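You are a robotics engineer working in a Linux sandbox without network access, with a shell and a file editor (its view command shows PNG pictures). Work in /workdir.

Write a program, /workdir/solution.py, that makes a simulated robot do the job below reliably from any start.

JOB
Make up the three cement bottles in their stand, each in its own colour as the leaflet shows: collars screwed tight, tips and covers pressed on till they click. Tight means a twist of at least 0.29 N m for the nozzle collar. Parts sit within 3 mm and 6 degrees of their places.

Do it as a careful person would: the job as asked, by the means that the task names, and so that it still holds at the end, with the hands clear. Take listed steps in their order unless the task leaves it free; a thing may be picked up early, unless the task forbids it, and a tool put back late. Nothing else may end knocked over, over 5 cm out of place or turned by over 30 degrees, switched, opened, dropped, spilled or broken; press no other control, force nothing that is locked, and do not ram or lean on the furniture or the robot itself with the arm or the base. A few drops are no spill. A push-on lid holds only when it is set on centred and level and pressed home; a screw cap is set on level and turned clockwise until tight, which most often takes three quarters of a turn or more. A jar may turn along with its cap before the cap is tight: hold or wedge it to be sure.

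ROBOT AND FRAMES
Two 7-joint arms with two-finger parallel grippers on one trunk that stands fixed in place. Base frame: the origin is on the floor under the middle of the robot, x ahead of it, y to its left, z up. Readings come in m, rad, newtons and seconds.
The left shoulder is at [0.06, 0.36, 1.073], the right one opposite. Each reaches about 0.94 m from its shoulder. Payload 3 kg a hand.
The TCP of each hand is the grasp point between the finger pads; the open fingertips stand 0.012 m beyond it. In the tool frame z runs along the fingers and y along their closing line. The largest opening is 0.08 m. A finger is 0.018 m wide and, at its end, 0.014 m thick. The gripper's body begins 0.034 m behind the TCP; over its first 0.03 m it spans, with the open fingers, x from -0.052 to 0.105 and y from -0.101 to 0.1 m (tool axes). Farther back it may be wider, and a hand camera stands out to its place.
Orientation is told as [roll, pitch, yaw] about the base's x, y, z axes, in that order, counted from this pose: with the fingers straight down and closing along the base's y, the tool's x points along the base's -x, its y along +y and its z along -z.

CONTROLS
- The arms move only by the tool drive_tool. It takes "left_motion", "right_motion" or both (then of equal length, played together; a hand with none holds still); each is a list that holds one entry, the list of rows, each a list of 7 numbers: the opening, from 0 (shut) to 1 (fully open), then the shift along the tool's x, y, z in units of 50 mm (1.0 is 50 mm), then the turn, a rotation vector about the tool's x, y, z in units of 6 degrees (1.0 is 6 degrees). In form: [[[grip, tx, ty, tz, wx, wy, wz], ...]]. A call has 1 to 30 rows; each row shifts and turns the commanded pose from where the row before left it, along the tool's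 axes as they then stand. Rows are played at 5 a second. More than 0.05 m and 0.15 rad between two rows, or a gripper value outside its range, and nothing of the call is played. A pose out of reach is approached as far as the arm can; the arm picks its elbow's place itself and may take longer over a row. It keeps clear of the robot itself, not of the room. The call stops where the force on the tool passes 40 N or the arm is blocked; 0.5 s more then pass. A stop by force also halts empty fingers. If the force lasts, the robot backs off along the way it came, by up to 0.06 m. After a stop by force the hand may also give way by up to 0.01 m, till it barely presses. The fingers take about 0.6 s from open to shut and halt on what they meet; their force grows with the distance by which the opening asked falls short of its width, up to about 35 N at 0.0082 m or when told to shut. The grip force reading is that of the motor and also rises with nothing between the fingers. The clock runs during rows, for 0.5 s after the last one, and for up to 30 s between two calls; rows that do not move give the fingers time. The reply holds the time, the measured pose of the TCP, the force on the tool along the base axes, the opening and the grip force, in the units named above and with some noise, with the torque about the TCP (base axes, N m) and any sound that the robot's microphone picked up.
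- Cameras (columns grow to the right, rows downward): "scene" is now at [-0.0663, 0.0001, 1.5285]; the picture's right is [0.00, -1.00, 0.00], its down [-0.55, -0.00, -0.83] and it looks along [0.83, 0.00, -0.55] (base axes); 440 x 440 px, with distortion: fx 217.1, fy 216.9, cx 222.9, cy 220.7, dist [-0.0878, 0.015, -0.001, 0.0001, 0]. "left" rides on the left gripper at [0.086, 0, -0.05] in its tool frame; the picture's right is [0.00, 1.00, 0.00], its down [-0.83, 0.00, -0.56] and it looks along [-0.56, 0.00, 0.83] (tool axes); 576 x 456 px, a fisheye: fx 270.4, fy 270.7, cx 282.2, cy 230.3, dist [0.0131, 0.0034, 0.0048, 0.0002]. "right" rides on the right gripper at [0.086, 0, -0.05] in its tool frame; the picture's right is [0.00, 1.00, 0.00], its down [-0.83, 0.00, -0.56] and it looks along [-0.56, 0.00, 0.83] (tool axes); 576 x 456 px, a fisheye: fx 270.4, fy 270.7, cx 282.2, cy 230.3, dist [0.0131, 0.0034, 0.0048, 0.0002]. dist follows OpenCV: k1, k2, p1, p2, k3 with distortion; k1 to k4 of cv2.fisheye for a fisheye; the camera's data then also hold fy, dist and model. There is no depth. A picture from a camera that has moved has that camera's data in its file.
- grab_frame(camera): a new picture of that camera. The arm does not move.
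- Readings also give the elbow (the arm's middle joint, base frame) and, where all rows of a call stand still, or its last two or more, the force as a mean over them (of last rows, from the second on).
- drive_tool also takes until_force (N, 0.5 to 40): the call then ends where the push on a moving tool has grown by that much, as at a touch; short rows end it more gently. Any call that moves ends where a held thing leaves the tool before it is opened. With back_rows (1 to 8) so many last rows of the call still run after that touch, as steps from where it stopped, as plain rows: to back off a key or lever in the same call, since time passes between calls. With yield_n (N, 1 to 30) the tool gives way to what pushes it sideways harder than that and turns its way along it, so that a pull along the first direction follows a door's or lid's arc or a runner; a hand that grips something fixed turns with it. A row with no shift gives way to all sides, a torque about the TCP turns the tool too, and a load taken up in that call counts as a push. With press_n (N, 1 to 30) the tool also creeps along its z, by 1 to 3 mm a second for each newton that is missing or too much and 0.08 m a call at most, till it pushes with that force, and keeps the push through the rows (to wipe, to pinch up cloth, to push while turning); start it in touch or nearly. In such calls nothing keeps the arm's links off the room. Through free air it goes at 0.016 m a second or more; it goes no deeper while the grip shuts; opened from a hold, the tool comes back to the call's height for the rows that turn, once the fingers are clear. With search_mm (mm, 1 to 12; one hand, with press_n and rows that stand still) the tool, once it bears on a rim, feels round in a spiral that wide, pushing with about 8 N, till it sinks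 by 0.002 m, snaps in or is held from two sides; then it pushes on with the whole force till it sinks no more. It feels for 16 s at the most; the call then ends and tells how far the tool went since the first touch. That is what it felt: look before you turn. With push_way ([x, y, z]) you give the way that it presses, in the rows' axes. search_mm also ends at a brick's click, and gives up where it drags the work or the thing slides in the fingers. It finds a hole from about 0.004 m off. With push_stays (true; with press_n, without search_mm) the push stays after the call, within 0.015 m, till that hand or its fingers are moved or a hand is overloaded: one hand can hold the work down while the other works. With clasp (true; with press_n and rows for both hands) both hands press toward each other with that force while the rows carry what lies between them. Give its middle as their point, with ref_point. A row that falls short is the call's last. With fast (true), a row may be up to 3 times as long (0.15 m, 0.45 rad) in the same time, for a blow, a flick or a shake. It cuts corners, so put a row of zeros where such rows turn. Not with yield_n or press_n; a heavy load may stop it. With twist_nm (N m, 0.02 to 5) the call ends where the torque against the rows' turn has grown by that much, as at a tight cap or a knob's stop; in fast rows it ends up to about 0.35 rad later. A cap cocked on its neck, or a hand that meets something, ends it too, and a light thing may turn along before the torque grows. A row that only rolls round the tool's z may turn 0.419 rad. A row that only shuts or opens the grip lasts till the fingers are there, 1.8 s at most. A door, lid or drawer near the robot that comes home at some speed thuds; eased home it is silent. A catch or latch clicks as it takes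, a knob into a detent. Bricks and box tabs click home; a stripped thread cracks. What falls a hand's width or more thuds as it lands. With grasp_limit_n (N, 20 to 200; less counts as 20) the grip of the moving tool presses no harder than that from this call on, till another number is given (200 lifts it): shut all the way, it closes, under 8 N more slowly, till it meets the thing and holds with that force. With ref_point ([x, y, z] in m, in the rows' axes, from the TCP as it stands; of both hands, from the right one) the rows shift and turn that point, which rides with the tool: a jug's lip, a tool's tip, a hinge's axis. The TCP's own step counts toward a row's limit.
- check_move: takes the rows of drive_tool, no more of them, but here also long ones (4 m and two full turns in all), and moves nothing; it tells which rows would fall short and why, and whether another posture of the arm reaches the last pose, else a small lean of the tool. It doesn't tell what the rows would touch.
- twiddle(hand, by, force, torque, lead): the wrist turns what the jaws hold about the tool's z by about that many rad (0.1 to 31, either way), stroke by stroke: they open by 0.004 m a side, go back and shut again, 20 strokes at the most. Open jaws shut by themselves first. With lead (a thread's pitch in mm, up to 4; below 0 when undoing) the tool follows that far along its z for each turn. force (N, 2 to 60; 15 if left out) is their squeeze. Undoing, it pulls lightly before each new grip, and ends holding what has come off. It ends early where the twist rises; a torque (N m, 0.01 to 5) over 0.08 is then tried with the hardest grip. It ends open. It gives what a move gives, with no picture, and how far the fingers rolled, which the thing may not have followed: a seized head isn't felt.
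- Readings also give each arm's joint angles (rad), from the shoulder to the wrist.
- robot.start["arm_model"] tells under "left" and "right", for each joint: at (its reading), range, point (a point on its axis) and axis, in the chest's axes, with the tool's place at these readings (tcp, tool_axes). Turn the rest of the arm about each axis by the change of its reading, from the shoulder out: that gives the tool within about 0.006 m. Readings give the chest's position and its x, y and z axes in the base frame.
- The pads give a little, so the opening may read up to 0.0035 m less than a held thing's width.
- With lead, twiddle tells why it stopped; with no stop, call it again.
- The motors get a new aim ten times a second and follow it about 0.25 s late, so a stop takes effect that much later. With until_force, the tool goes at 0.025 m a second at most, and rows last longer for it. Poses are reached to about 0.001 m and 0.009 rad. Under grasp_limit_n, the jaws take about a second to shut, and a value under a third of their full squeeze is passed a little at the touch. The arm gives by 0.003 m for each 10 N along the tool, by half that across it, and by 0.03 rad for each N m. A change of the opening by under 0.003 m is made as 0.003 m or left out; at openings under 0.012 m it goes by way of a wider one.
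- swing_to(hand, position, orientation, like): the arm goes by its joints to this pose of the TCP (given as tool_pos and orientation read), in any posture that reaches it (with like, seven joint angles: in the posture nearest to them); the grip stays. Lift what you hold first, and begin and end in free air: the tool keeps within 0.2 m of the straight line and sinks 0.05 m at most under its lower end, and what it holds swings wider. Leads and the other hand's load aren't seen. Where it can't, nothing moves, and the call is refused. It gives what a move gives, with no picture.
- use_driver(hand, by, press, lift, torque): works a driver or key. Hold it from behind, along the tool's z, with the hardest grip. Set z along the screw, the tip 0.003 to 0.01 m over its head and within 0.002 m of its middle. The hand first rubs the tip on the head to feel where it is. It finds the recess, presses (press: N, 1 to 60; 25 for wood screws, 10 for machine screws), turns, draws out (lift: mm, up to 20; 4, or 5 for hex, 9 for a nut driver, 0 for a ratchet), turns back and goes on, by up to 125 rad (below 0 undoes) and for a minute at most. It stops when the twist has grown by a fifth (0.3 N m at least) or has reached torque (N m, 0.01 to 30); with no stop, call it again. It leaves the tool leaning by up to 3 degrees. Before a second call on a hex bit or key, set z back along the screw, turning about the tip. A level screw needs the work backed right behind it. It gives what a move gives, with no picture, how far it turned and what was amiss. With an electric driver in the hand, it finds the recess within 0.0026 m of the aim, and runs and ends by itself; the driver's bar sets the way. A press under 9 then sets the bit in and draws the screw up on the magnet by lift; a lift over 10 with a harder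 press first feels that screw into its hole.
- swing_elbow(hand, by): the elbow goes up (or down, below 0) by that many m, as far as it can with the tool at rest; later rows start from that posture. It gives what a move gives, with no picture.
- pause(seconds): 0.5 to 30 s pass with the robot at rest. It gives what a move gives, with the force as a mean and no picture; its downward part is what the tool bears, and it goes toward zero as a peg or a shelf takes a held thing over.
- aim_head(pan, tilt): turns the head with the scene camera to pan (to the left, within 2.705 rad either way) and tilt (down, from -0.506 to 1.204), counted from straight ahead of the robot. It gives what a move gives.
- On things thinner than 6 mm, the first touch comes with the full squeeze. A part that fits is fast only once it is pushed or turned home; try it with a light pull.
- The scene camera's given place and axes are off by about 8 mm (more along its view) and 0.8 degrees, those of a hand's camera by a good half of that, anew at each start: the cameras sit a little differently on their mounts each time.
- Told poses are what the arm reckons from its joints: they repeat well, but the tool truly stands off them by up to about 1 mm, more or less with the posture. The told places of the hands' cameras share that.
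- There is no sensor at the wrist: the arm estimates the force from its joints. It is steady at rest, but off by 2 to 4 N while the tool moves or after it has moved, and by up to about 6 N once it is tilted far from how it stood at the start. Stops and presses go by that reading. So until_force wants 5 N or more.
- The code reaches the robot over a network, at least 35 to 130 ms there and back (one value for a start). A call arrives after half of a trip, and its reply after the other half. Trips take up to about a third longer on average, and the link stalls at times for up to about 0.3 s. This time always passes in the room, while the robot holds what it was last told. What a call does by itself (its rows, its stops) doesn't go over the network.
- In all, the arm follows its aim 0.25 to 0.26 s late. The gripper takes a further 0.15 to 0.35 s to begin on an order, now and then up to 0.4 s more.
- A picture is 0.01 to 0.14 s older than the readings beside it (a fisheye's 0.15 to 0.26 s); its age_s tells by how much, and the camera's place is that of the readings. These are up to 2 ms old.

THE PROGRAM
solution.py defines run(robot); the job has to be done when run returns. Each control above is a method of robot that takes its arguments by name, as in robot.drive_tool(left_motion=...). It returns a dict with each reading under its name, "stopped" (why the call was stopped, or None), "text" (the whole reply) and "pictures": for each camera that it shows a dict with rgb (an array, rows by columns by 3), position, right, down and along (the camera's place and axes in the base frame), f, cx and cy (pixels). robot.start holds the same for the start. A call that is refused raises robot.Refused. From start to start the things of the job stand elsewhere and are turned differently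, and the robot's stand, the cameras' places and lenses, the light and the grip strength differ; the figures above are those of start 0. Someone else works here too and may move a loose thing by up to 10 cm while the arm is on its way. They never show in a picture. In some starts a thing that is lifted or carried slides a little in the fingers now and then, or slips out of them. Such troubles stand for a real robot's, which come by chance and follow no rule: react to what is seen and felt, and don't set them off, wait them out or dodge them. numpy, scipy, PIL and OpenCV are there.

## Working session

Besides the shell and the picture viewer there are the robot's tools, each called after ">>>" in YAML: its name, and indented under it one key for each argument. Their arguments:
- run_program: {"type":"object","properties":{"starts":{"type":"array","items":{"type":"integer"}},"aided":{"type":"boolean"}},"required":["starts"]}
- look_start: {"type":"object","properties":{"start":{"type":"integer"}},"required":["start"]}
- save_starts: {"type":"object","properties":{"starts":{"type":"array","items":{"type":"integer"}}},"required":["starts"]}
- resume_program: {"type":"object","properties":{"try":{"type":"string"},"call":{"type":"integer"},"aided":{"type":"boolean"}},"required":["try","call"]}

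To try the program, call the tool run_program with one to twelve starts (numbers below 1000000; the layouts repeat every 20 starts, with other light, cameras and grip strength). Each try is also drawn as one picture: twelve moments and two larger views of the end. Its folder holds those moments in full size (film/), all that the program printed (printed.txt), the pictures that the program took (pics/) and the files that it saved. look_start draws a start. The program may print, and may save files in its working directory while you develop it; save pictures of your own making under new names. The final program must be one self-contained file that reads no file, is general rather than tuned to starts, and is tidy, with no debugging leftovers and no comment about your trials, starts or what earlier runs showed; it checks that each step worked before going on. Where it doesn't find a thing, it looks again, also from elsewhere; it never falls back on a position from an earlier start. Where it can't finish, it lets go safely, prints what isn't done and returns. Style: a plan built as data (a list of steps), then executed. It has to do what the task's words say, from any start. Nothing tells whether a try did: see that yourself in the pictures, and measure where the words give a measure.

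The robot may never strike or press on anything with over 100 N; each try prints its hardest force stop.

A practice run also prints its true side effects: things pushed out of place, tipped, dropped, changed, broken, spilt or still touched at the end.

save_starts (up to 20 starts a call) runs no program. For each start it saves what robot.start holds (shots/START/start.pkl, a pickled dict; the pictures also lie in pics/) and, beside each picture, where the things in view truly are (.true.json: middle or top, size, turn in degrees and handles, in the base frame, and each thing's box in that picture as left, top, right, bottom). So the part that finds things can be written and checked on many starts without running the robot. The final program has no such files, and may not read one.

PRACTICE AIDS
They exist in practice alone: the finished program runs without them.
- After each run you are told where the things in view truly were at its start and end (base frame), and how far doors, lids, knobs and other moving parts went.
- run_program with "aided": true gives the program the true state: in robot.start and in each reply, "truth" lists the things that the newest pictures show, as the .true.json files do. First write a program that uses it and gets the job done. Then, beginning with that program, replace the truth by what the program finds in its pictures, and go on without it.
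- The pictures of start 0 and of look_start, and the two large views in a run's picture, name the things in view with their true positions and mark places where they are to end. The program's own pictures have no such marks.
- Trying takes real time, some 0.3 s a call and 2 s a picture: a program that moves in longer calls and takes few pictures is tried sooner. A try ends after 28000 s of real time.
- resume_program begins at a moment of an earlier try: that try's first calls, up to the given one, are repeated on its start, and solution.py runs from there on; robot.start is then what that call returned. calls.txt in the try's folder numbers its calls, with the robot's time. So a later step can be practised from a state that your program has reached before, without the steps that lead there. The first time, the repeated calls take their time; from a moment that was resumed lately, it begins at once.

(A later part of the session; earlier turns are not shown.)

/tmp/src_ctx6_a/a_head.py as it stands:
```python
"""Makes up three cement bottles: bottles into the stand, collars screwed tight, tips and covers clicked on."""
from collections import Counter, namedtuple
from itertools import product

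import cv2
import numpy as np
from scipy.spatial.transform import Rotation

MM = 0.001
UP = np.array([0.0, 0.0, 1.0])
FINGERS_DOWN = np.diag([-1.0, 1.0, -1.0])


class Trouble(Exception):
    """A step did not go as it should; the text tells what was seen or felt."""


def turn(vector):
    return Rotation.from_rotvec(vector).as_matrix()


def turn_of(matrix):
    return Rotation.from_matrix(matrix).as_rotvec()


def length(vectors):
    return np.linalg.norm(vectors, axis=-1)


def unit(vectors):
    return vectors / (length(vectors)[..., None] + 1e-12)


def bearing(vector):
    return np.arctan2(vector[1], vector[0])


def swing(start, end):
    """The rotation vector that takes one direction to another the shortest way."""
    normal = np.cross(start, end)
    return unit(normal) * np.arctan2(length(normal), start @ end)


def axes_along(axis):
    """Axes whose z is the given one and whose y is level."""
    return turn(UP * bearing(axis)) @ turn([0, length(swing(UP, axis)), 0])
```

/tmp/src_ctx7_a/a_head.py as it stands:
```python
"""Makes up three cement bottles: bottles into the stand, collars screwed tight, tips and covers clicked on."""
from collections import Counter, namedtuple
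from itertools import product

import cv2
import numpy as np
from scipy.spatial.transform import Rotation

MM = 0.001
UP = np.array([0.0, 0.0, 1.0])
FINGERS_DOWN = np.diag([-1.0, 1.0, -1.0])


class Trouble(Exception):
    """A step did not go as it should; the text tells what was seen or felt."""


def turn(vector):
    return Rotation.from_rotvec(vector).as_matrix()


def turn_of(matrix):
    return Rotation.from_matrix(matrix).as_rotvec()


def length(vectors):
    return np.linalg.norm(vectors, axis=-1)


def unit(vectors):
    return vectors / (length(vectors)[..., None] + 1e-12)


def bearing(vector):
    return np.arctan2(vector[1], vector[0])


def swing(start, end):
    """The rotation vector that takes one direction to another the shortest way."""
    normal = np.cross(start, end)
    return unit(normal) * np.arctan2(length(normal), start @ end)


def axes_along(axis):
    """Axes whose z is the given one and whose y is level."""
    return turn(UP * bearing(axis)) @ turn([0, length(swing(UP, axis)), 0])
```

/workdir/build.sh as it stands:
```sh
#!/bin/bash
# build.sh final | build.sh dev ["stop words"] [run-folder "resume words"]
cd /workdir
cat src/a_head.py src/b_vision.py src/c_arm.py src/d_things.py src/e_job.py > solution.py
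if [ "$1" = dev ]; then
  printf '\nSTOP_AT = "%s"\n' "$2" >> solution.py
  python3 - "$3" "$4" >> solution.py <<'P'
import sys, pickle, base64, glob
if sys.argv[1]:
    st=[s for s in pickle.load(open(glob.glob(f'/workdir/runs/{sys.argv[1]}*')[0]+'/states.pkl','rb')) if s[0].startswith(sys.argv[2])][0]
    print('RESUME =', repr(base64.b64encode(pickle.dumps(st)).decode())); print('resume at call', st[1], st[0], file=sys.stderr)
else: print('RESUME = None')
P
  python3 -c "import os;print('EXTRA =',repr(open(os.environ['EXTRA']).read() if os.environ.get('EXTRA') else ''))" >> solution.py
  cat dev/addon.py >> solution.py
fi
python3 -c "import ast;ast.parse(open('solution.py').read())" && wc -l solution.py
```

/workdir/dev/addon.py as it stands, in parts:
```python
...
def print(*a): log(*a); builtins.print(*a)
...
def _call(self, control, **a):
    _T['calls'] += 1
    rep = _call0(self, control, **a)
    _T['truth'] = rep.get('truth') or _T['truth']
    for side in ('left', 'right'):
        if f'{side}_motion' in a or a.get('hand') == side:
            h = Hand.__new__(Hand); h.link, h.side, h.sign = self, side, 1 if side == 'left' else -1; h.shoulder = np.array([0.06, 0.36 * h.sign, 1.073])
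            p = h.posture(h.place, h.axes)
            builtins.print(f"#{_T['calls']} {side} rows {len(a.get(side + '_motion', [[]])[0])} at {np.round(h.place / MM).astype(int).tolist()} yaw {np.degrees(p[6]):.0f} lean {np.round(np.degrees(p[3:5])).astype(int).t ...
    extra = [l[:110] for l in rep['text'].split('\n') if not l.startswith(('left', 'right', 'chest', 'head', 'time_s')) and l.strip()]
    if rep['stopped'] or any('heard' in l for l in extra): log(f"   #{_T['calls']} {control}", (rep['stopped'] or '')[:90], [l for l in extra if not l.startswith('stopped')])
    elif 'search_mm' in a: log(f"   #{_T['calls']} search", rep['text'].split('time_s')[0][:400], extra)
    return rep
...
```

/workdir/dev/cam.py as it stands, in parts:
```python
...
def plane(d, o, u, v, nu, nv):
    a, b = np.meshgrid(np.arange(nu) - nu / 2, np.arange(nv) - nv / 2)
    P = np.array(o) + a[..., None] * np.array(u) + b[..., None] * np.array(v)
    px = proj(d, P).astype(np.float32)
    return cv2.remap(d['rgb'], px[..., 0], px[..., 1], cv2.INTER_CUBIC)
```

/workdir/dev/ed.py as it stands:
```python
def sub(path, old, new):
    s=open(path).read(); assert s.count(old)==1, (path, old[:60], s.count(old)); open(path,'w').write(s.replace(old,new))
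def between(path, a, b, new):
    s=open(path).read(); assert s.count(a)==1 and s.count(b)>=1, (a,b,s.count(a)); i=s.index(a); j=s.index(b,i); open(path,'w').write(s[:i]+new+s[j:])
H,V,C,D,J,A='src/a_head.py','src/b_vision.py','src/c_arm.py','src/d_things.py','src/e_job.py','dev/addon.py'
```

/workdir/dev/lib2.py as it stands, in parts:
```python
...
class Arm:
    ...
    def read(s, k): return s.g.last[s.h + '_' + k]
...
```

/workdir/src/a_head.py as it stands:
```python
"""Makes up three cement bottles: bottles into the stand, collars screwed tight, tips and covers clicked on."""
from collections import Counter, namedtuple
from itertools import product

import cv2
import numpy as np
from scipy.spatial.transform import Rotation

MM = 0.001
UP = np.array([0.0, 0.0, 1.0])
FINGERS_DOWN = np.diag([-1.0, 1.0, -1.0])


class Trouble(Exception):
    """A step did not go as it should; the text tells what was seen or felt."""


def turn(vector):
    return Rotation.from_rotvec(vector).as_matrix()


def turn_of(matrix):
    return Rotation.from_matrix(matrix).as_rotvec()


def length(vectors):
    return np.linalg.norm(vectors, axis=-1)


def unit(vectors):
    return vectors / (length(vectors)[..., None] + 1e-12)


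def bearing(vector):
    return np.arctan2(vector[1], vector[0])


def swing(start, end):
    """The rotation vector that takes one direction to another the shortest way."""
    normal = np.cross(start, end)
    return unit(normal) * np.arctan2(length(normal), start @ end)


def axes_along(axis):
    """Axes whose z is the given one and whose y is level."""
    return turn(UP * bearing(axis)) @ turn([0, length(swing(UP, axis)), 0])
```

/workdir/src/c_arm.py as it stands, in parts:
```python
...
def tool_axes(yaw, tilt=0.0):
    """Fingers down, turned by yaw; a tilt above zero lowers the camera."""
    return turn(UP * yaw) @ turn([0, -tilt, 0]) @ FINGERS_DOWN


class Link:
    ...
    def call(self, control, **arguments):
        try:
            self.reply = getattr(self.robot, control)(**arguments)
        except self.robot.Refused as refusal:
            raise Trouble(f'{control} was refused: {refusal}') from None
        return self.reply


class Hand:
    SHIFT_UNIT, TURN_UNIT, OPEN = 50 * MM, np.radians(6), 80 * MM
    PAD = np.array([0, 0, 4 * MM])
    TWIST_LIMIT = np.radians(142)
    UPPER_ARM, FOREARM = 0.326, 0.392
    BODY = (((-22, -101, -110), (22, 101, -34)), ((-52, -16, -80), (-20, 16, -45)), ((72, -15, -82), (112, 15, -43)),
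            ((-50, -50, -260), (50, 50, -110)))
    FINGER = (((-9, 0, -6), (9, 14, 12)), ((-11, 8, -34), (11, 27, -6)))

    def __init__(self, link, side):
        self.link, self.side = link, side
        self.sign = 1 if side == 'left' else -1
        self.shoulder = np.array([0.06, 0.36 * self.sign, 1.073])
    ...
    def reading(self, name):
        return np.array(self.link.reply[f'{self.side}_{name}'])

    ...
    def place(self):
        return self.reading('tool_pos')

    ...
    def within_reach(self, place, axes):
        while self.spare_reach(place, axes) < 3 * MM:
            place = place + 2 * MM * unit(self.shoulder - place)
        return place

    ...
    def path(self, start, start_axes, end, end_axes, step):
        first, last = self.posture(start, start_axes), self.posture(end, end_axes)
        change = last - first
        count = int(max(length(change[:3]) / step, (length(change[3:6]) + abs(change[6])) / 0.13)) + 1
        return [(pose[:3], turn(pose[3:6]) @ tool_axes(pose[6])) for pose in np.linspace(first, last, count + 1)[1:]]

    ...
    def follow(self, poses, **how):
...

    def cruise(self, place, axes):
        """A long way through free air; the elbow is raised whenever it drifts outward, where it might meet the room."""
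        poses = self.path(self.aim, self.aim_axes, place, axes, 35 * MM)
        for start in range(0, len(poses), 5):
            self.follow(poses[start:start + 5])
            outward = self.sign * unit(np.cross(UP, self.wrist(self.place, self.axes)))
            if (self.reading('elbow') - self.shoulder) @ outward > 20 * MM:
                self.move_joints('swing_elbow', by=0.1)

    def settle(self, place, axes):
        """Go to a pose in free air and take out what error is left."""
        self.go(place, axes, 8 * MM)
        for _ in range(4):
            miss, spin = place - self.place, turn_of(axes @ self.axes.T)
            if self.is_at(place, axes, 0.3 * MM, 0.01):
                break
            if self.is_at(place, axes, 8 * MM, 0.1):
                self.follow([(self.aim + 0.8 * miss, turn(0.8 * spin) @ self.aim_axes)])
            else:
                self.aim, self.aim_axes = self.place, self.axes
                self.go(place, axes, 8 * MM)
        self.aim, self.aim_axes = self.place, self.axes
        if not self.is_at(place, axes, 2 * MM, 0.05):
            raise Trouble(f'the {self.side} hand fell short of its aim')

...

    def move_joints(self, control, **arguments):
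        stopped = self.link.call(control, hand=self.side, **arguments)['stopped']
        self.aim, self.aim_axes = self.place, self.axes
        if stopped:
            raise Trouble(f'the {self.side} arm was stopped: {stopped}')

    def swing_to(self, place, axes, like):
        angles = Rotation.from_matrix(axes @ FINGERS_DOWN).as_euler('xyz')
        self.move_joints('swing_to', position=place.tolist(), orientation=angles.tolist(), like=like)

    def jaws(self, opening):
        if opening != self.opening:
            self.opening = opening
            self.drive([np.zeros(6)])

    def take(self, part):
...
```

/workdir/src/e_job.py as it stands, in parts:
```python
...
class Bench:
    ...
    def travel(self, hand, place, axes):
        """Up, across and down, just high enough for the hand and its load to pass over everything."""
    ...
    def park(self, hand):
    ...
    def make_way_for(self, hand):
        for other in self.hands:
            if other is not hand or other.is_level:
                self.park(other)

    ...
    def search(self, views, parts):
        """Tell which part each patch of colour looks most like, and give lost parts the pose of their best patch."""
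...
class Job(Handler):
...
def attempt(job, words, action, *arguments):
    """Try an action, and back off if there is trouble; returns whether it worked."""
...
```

```bash
cd /workdir && python3 - <<'E'
exec(open('dev/ed.py').read())
between(C,"    def cruise(self, place, axes):","    def settle(self, place, axes):",'''    def cruise(self, place, axes):
        """A long way through free air; the elbow, which would drift sideways into the room, is kept tucked in."""
        poses = self.path(self.aim, self.aim_axes, place, axes, 35 * MM)
        for start in range(0, len(poses), 4):
            if abs(self.reading('joint angles')[2] - self.TUCKED) > 0.25:
                self.swing_to(self.place, self.axes, self.tucked_posture().tolist())
            self.follow(poses[start:start + 4])

    def tucked_posture(self):
        """The joint angles that leave the tool where it is and have the elbow a little inside the arm's upright plane."""
        model, angles = self.link.robot.start['arm_model'][self.side], self.reading('joint angles')
        for _ in range(20):
            spin, shift, screws = np.eye(3), np.zeros(3), []
            for point, axis, change in zip(np.array(model['point']), np.array(model['axis']), angles - model['at']):
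                screws.append(np.r_[np.cross(spin @ point + shift, spin @ axis), spin @ axis])
                shift, spin = shift + spin @ (point - turn(axis * change) @ point), spin @ turn(axis * change)
            idle_way = np.linalg.svd(np.transpose(screws))[2][-1]
            angles = angles + idle_way * np.clip((self.TUCKED - angles[2]) / idle_way[2], -0.15, 0.15)
        return angles

''')
between(C,"    def move_joints(self, control, **arguments):","    def jaws(self, opening):",'''    def swing_to(self, place, axes, like):
        angles = Rotation.from_matrix(axes @ FINGERS_DOWN).as_euler('xyz')
        stopped = self.link.call('swing_to', hand=self.side, position=place.tolist(), orientation=angles.tolist(),
                                 like=like)['stopped']
        self.aim, self.aim_axes = self.place, self.axes
        if stopped:
            raise Trouble(f'the {self.side} arm was stopped: {stopped}')

''')
sub(C,"    TWIST_LIMIT = np.radians(142)\n","    TWIST_LIMIT, TUCKED = np.radians(142), -0.15\n")
sub(A,"""{side} rows {len(""","""t {rep['time_s']:.1f} {a.get('like') and np.round(a['like'], 2).tolist() or ''} {side} rows {len(""")
E
cat > dev/x_post.py <<'E'
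def seq(job, _):
    hand = job.right
    job.make_way_for(hand); hand.jaws(0.033)
    cover = np.array([0.68, -0.285, 0.80]); tip = np.array([0.75, -0.235, 0.80]); top = np.array([0.755, 0.13, 0.85])
    def at(p, yaw, tilt=0.4):
        builtins.print('AT', p, yaw, file=_trace)
        axes = tool_axes(np.radians(yaw), tilt)
        job.travel(hand, hand.within_reach(p + axes @ [0, 0.025, -0.02], axes), axes)
    at(np.array([0.755, -0.02, 0.85]), 0); at(cover, 90); at(top, 30); at(cover, 90)
    job.park(hand)
    at(np.array([0.635, 0.055, 0.78]), -30); at(np.array([0.635, 0.055, 0.78]), 120, -0.93); job.park(hand)
    at(np.array([0.635, 0.055, 0.78]), -30); at(top, 30); at(cover, 90)
    job.park(hand)
def _run0(robot):
    job = Job(robot)
    Job.survey = lambda *a: None
    attempt(job, 'find', Job.find_things)
    attempt(job, 'seq', seq, None)
E
EXTRA=dev/x_post.py ./build.sh dev ""; python3 - <<'E'
import re,glob,numpy as np
for side in ('left','right'):
    q=np.array([eval(m[1]) for f in glob.glob('/workdir/runs/037*/trace.txt') for l in open(f) if f' {side} ' in l and (m:=re.search(r' q (\[[^]]*\])',l))])
    print(side,np.percentile(q[:,2],[0,1,10,50,90,99,100]))
E
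```

```text
1530 solution.py
left [-0.93 -0.64 -0.25 -0.14  0.15  0.68  0.74]
right [-2.18   -0.7988 -0.46   -0.06    0.23    0.35    0.63  ]
```

>>> run_program:
  starts: [0]
  aided: true

```text
start 0: the program ran to its end; ended at 123 s after 91 calls; force stops 0; side effects: none; picture: runs/038_start0/film.png
truly, at the start (base frame, m): blue-banded bottle middle [0.72, 0.385, 0.766], turned -90.0 degrees; green-banded bottle middle [0.81, 0.33, 0.766], turned -90.0 degrees; yellow-banded bottle middle [0.81, 0.435, 0.766], turned -90.0 degrees; nozzle collar middle [0.83, -0.305, 0.743], turned -90.0 degrees; dispensing tip middle [0.75, -0.235, 0.752], turned -90.0 degrees; tip cover middle [0.68, -0.285, 0.75], turned -90.0 degrees; nozzle collar middle [0.83, -0.185, 0.743], turned -90.0 degrees; dispensing tip middle [0.75, -0.285, 0.752], turned -90.0 degrees; tip cover middle [0.68, -0.235, 0.75], turned -90.0 degrees; nozzle collar middle [0.83, -0.245, 0.743], turned -90.0 degrees; dispensing tip middle [0.75, -0.185, 0.752], turned -90.0 degrees; tip cover middle [0.68, -0.185, 0.75], turned -90.0 degrees; bottle stand middle [0.755, 0.055, 0.742], turned -90.0 degrees; cement bottle board middle [0.75, 0.055, 0.73], turned -90.0 degrees
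truly, at the end (base frame, m): blue-banded bottle middle [0.72, 0.385, 0.766], turned -90.0 degrees; green-banded bottle middle [0.81, 0.33, 0.766], turned -90.0 degrees; yellow-banded bottle middle [0.81, 0.435, 0.766], turned -90.0 degrees; nozzle collar middle [0.83, -0.305, 0.743], turned -90.0 degrees; dispensing tip middle [0.75, -0.235, 0.752], turned -90.0 degrees; tip cover middle [0.68, -0.285, 0.75], turned -90.0 degrees; nozzle collar middle [0.83, -0.185, 0.743], turned -90.0 degrees; dispensing tip middle [0.75, -0.285, 0.752], turned -90.0 degrees; tip cover middle [0.68, -0.235, 0.75], turned -90.0 degrees; nozzle collar middle [0.83, -0.245, 0.743], turned -90.0 degrees; dispensing tip middle [0.75, -0.185, 0.752], turned -90.0 degrees; tip cover middle [0.68, -0.185, 0.75], turned -90.0 degrees
```

```bash
cd /workdir && cat runs/038_start0/trace.txt | sed -n '8,$p' | sed -e 's/ w [0-9.]*//' -e 's/right rows//' -e 's/ F \[[^]]*\]//' -e 's/, /,/g' | cut -c1-190
```

```text
#16 t 16.6  left rows 3 at [520,467,1000] yaw -0 lean [0,0] q [0.22,-0.14,-0.44,2.42,-0.08,0.86,-0.17] elbow [0.1,0.39,1.4] 
#17 t 17.6  left rows 2 at [520,467,966] yaw 0 lean [0,0] q [0.22,-0.08,-0.45,2.45,-0.05,0.76,-0.19] elbow [0.12,0.38,1.39] 
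#18 t 18.7   1 at [520,-360,1000] yaw 0 lean [0,0] q [-0.03,-0.17,0.03,2.46,0.01,0.85,-0.0] elbow [0.09,-0.36,1.4] 
AT [ 0.8 -0.   0.8] 0
#19 t 20.1   4 at [590,-247,1000] yaw 0 lean [0,-7] q [0.06,0.02,0.15,2.28,-0.04,0.73,0.24] elbow [0.15,-0.34,1.39] 
#20 t 21.4 [0.37,0.02,-0.15,2.28,-0.04,0.73,0.24]  0 at [590,-247,1000] yaw 0 lean [0,-7] q [0.06,0.02,0.15,2.28,-0.04,0.72,0.24] elbow [0.14,-0.34,1.39] 
#21 t 22.8   4 at [660,-134,999] yaw 0 lean [0,-14] q [0.19,0.26,0.19,2.0,-0.22,0.68,0.53] elbow [0.21,-0.31,1.36] 
#22 t 24.1 [0.52,0.25,-0.15,2.0,-0.09,0.67,0.44]  0 at [660,-135,998] yaw 0 lean [0,-13] q [0.5,0.26,-0.13,1.99,-0.09,0.68,0.44] elbow [0.21,-0.29,1.36] 
#23 t 25.5   4 at [730,-22,1001] yaw -0 lean [0,-21] q [0.6,0.54,-0.13,1.6,-0.17,0.69,0.62] elbow [0.26,-0.24,1.3] 
#24 t 26.2   1 at [748,5,1001] yaw 0 lean [0,-23] q [0.62,0.62,-0.13,1.47,-0.19,0.71,0.65] elbow [0.27,-0.22,1.28] 
#25 t 28.1   7 at [748,5,869] yaw 0 lean [0,-23] q [0.62,0.82,-0.14,1.49,-0.21,0.49,0.7] elbow [0.3,-0.2,1.23] 
AT [ 0.7 -0.3  0.8] 90
#26 t 29.7   4 at [726,-65,869] yaw 21 lean [5,-18] q [0.35,0.68,0.07,1.74,-0.19,0.41,0.19] elbow [0.3,-0.26,1.27] 
#27 t 31.0   4 at [704,-134,869] yaw 43 lean [11,-13] q [0.01,0.6,0.32,1.9,-0.13,0.4,-0.38] elbow [0.3,-0.33,1.29] 
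#28 t 32.5 [0.48,0.57,-0.15,1.89,0.45,0.43,-0.76]  0 at [704,-134,869] yaw 43 lean [11,-13] q [0.5,0.58,-0.17,1.89,0.46,0.45,-0.78] elbow [0.28,-0.26,1.29] 
#29 t 33.9   4 at [682,-205,870] yaw 63 lean [16,-7] q [0.24,0.49,-0.02,1.98,0.52,0.54,-1.31] elbow [0.28,-0.31,1.31] 
#30 t 35.4   4 at [659,-275,868] yaw 84 lean [21,-2] q [0.02,0.45,0.07,2.03,0.56,0.68,-1.84] elbow [0.27,-0.35,1.32] 
#31 t 36.3   1 at [654,-292,869] yaw 90 lean [23,0] q [-0.04,0.44,0.08,2.03,0.56,0.73,-1.96] elbow [0.27,-0.36,1.32] 
#32 t 37.4   3 at [655,-293,819] yaw 90 lean [23,0] q [-0.02,0.55,0.07,2.01,0.61,0.66,-2.03] elbow [0.3,-0.36,1.3] 
AT [0.8 0.1 0.8] 30
#33 t 38.8   3 at [654,-293,869] yaw 90 lean [23,0] q [-0.02,0.44,0.06,2.03,0.57,0.74,-1.97] elbow [0.27,-0.36,1.32] 
#34 t 40.9   4 at [680,-159,868] yaw 71 lean [19,-6] q [0.23,0.52,0.06,1.95,0.54,0.54,-1.41] elbow [0.28,-0.3,1.31] 
#35 t 42.4   4 at [705,-23,868] yaw 53 lean [16,-12] q [0.56,0.68,-0.1,1.71,0.45,0.47,-0.8] elbow [0.29,-0.23,1.27] 
#36 t 43.8   4 at [731,112,868] yaw 35 lean [12,-18] q [0.82,0.97,-0.28,1.25,0.35,0.57,-0.17] elbow [0.29,-0.15,1.19] 
#37 t 44.6   1 at [738,145,869] yaw 30 lean [11,-20] q [0.85,1.08,-0.33,1.07,0.33,0.65,0.0] elbow [0.29,-0.14,1.15] 
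AT [ 0.7 -0.3  0.8] 90
#38 t 46.7   4 at [712,13,868] yaw 48 lean [15,-14] q [0.65,0.74,-0.15,1.62,0.42,0.48,-0.63] elbow [0.29,-0.2,1.25] 
#39 t 48.2   4 at [686,-124,868] yaw 67 lean [19,-8] q [0.32,0.55,0.02,1.91,0.53,0.5,-1.27] elbow [0.28,-0.28,1.3] 
#40 t 49.7   4 at [660,-259,868] yaw 85 lean [22,-2] q [0.01,0.46,0.1,2.02,0.56,0.67,-1.83] elbow [0.27,-0.35,1.32] 
#41 t 50.6   1 at [654,-292,869] yaw 90 lean [23,0] q [-0.02,0.44,0.06,2.03,0.57,0.74,-1.96] elbow [0.27,-0.36,1.32] 
#42 t 52.5   3 at [655,-293,819] yaw 89 lean [23,0] q [-0.04,0.55,0.09,2.01,0.6,0.66,-2.02] elbow [0.3,-0.36,1.3] 
#43 t 54.7   8 at [654,-292,965] yaw 90 lean [23,0] q [-0.04,0.28,0.06,2.01,0.49,0.91,-1.86] elbow [0.22,-0.36,1.35] 
#44 t 56.1   4 at [620,-308,966] yaw 67 lean [17,0] q [0.02,0.18,0.01,2.14,0.4,0.86,-1.42] elbow [0.2,-0.36,1.37] 
#45 t 57.5   4 at [587,-322,966] yaw 44 lean [11,0] q [0.05,0.08,-0.03,2.26,0.28,0.81,-0.95] elbow [0.17,-0.36,1.38] 
#46 t 58.8   4 at [553,-338,966] yaw 22 lean [5,0] q [0.06,-0.02,-0.04,2.39,0.14,0.77,-0.46] elbow [0.14,-0.36,1.39] 
#47 t 60.1   4 at [520,-353,966] yaw -1 lean [0,0] q [0.04,-0.11,-0.02,2.5,-0.01,0.75,0.03] elbow [0.11,-0.36,1.4] 
AT [0.6 0.1 0.8] -30
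#48 t 62.4   4 at [558,-220,966] yaw -10 lean [-4,-6] q [0.15,0.02,0.14,2.36,-0.15,0.68,0.57] elbow [0.15,-0.33,1.39] 
#49 t 64.3 [0.44,0.02,-0.15,2.36,-0.14,0.68,0.56]  0 at [558,-220,966] yaw -10 lean [-4,-6] q [0.15,0.02,0.14,2.36,-0.15,0.68,0.57] elbow [0.15,-0.33,1.39] 
#50 t 65.6   4 at [594,-87,965] yaw -19 lean [-7,-12] q [0.32,0.23,0.19,2.09,-0.39,0.73,1.12] elbow [0.2,-0.3,1.36] 
#51 t 66.9 [0.65,0.23,-0.15,2.1,-0.28,0.71,1.04]  0 at [594,-87,965] yaw -19 lean [-7,-12] q [0.64,0.23,-0.14,2.1,-0.29,0.71,1.05] elbow [0.19,-0.28,1.36] 
#52 t 68.2   4 at [631,48,967] yaw -28 lean [-11,-18] q [0.8,0.52,-0.13,1.67,-0.37,0.86,1.39] elbow [0.23,-0.2,1.31] 
#53 t 69.1   1 at [640,81,966] yaw -30 lean [-11,-20] q [0.83,0.6,-0.14,1.54,-0.38,0.91,1.46] elbow [0.23,-0.19,1.29] 
#54 t 71.4   9 at [640,81,800] yaw -30 lean [-11,-20] q [0.84,0.88,-0.17,1.52,-0.41,0.67,1.57] elbow [0.27,-0.15,1.21] 
AT [0.6 0.1 0.8] 120
#55 t 72.8   4 at [634,77,800] yaw -6 lean [-17,-21] q [0.84,0.88,-0.14,1.49,-0.53,0.77,1.23] elbow [0.27,-0.15,1.21] 
#56 t 74.2   4 at [629,74,799] yaw 19 lean [-22,-22] q [0.83,0.9,-0.1,1.45,-0.62,0.89,0.87] elbow [0.27,-0.15,1.2] 
#57 t 75.5   4 at [623,70,799] yaw 42 lean [-28,-23] q [0.83,0.92,-0.07,1.42,-0.7,1.0,0.49] elbow [0.27,-0.14,1.2] 
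#58 t 76.9   4 at [617,65,799] yaw 66 lean [-34,-24] q [0.84,0.94,-0.04,1.38,-0.77,1.12,0.11] elbow [0.27,-0.14,1.19] 
#59 t 78.2   4 at [612,62,799] yaw 91 lean [-39,-26] q [0.84,0.98,-0.01,1.34,-0.83,1.23,-0.29] elbow [0.27,-0.13,1.18] 
#60 t 79.5   4 at [606,58,800] yaw 114 lean [-45,-27] q [0.85,1.01,0.01,1.3,-0.89,1.34,-0.69] elbow [0.27,-0.12,1.17] 
#61 t 80.3   1 at [605,58,800] yaw 120 lean [-46,-27] q [0.85,1.02,0.02,1.27,-0.9,1.38,-0.8] elbow [0.26,-0.12,1.17] 
#62 t 81.0   1 at [605,57,793] yaw 120 lean [-46,-27] q [0.85,1.04,0.02,1.26,-0.9,1.37,-0.79] elbow [0.27,-0.12,1.16] 
#63 t 83.4   9 at [604,56,966] yaw 120 lean [-46,-27] q [0.85,0.74,0.03,1.36,-0.87,1.52,-0.95] elbow [0.24,-0.15,1.25] 
#64 t 84.8   4 at [590,-12,966] yaw 100 lean [-38,-23] q [0.76,0.49,0.02,1.72,-0.8,1.27,-0.59] elbow [0.22,-0.21,1.31] 
#65 t 86.1   4 at [576,-79,966] yaw 80 lean [-30,-18] q [0.67,0.3,-0.02,1.99,-0.71,1.07,-0.33] elbow [0.2,-0.26,1.35] 
#66 t 87.5   4 at [563,-149,966] yaw 60 lean [-23,-13] q [0.58,0.14,-0.07,2.2,-0.6,0.88,-0.13] elbow [0.17,-0.3,1.37] 
#67 t 88.9   4 at [549,-217,966] yaw 40 lean [-15,-9] q [0.49,0.02,-0.13,2.36,-0.44,0.76,-0.02] elbow [0.14,-0.33,1.39] 
#68 t 90.2   4 at [535,-286,965] yaw 20 lean [-7,-5] q [0.4,-0.07,-0.22,2.46,-0.24,0.7,0.01] elbow [0.12,-0.35,1.39] 
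#69 t 91.6   4 at [521,-354,965] yaw 0 lean [0,0] q [0.32,-0.11,-0.31,2.49,-0.04,0.76,0.04] elbow [0.11,-0.37,1.4] 
AT [0.6 0.1 0.8] -30
#70 t 92.9   4 at [557,-220,965] yaw -9 lean [-4,-6] q [0.43,0.02,-0.13,2.37,-0.14,0.67,0.56] elbow [0.14,-0.33,1.39] 
#71 t 94.4   4 at [594,-86,966] yaw -18 lean [-7,-12] q [0.57,0.23,-0.06,2.09,-0.3,0.72,1.04] elbow [0.19,-0.28,1.36] 
#72 t 95.8   4 at [632,47,966] yaw -27 lean [-10,-18] q [0.78,0.52,-0.11,1.67,-0.38,0.86,1.4] elbow [0.23,-0.21,1.31] 
#73 t 96.5   1 at [640,80,966] yaw -30 lean [-11,-20] q [0.81,0.6,-0.12,1.53,-0.39,0.91,1.46] elbow [0.24,-0.19,1.29] 
#74 t 98.9   9 at [640,82,799] yaw -30 lean [-11,-20] q [0.82,0.87,-0.15,1.52,-0.43,0.66,1.58] elbow [0.27,-0.15,1.21] 
AT [0.8 0.1 0.8] 30
#75 t 100.2   4 at [640,81,869] yaw -29 lean [-11,-20] q [0.82,0.74,-0.14,1.56,-0.41,0.75,1.53] elbow [0.26,-0.17,1.25] 
#76 t 101.6   4 at [671,104,870] yaw -10 lean [-4,-20] q [0.7,0.82,-0.02,1.43,-0.4,0.7,1.14] elbow [0.28,-0.18,1.23] 
#77 t 103.1   4 at [702,127,869] yaw 10 lean [4,-20] q [0.58,0.92,0.11,1.28,-0.39,0.66,0.73] elbow [0.31,-0.19,1.2] 
#78 t 104.2 [0.77,0.92,-0.15,1.29,-0.08,0.62,0.58]  0 at [703,126,869] yaw 10 lean [4,-19] q [0.77,0.92,-0.14,1.29,-0.08,0.63,0.58] elbow [0.29,-0.16,1.2] 
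#79 t 105.7   4 at [736,148,869] yaw 30 lean [11,-20] q [0.65,1.04,0.0,1.09,-0.1,0.61,0.19] elbow [0.31,-0.17,1.16] 
AT [ 0.7 -0.3  0.8] 90
#80 t 107.8   4 at [710,13,868] yaw 49 lean [15,-14] q [0.31,0.74,0.23,1.65,-0.07,0.43,-0.34] elbow [0.31,-0.26,1.25] 
#81 t 109.2 [0.65,0.73,-0.15,1.63,0.44,0.46,-0.66]  0 at [710,15,868] yaw 49 lean [15,-14] q [0.63,0.74,-0.13,1.63,0.41,0.46,-0.64] elbow [0.29,-0.21,1.25] 
#82 t 110.8   4 at [686,-125,868] yaw 67 lean [18,-8] q [0.28,0.55,0.06,1.91,0.48,0.49,-1.24] elbow [0.29,-0.29,1.3] 
#83 t 112.2   4 at [662,-260,870] yaw 85 lean [22,-2] q [-0.0,0.46,0.11,2.02,0.55,0.67,-1.83] elbow [0.27,-0.35,1.32] 
#84 t 113.4 [0.25,0.46,-0.15,2.01,0.71,0.73,-1.93]  0 at [662,-260,869] yaw 85 lean [22,-2] q [0.21,0.46,-0.12,2.01,0.69,0.72,-1.91] elbow [0.27,-0.32,1.32] 
#85 t 114.3   1 at [655,-293,869] yaw 90 lean [23,0] q [0.15,0.45,-0.12,2.01,0.67,0.78,-2.03] elbow [0.27,-0.34,1.32] 
#86 t 115.4   3 at [655,-293,818] yaw 90 lean [23,0] q [0.12,0.56,-0.08,2.0,0.72,0.7,-2.1] elbow [0.3,-0.34,1.3] 
#87 t 117.7   8 at [654,-293,965] yaw 90 lean [23,0] q [0.14,0.28,-0.13,2.0,0.55,0.93,-1.9] elbow [0.23,-0.35,1.35] 
#88 t 119.1   4 at [621,-308,965] yaw 67 lean [17,0] q [0.2,0.18,-0.18,2.14,0.44,0.86,-1.45] elbow [0.2,-0.35,1.37] 
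#89 t 120.4   4 at [588,-323,965] yaw 45 lean [11,0] q [0.24,0.09,-0.22,2.26,0.3,0.81,-0.97] elbow [0.17,-0.35,1.38] 
#90 t 121.9   4 at [554,-339,965] yaw 22 lean [6,0] q [0.25,-0.01,-0.23,2.38,0.14,0.77,-0.47] elbow [0.14,-0.36,1.39] 
#91 t 123.4   4 at [519,-354,965] yaw -0 lean [0,0] q [0.22,-0.11,-0.21,2.5,-0.04,0.74,0.05] elbow [0.11,-0.37,1.4] 
```

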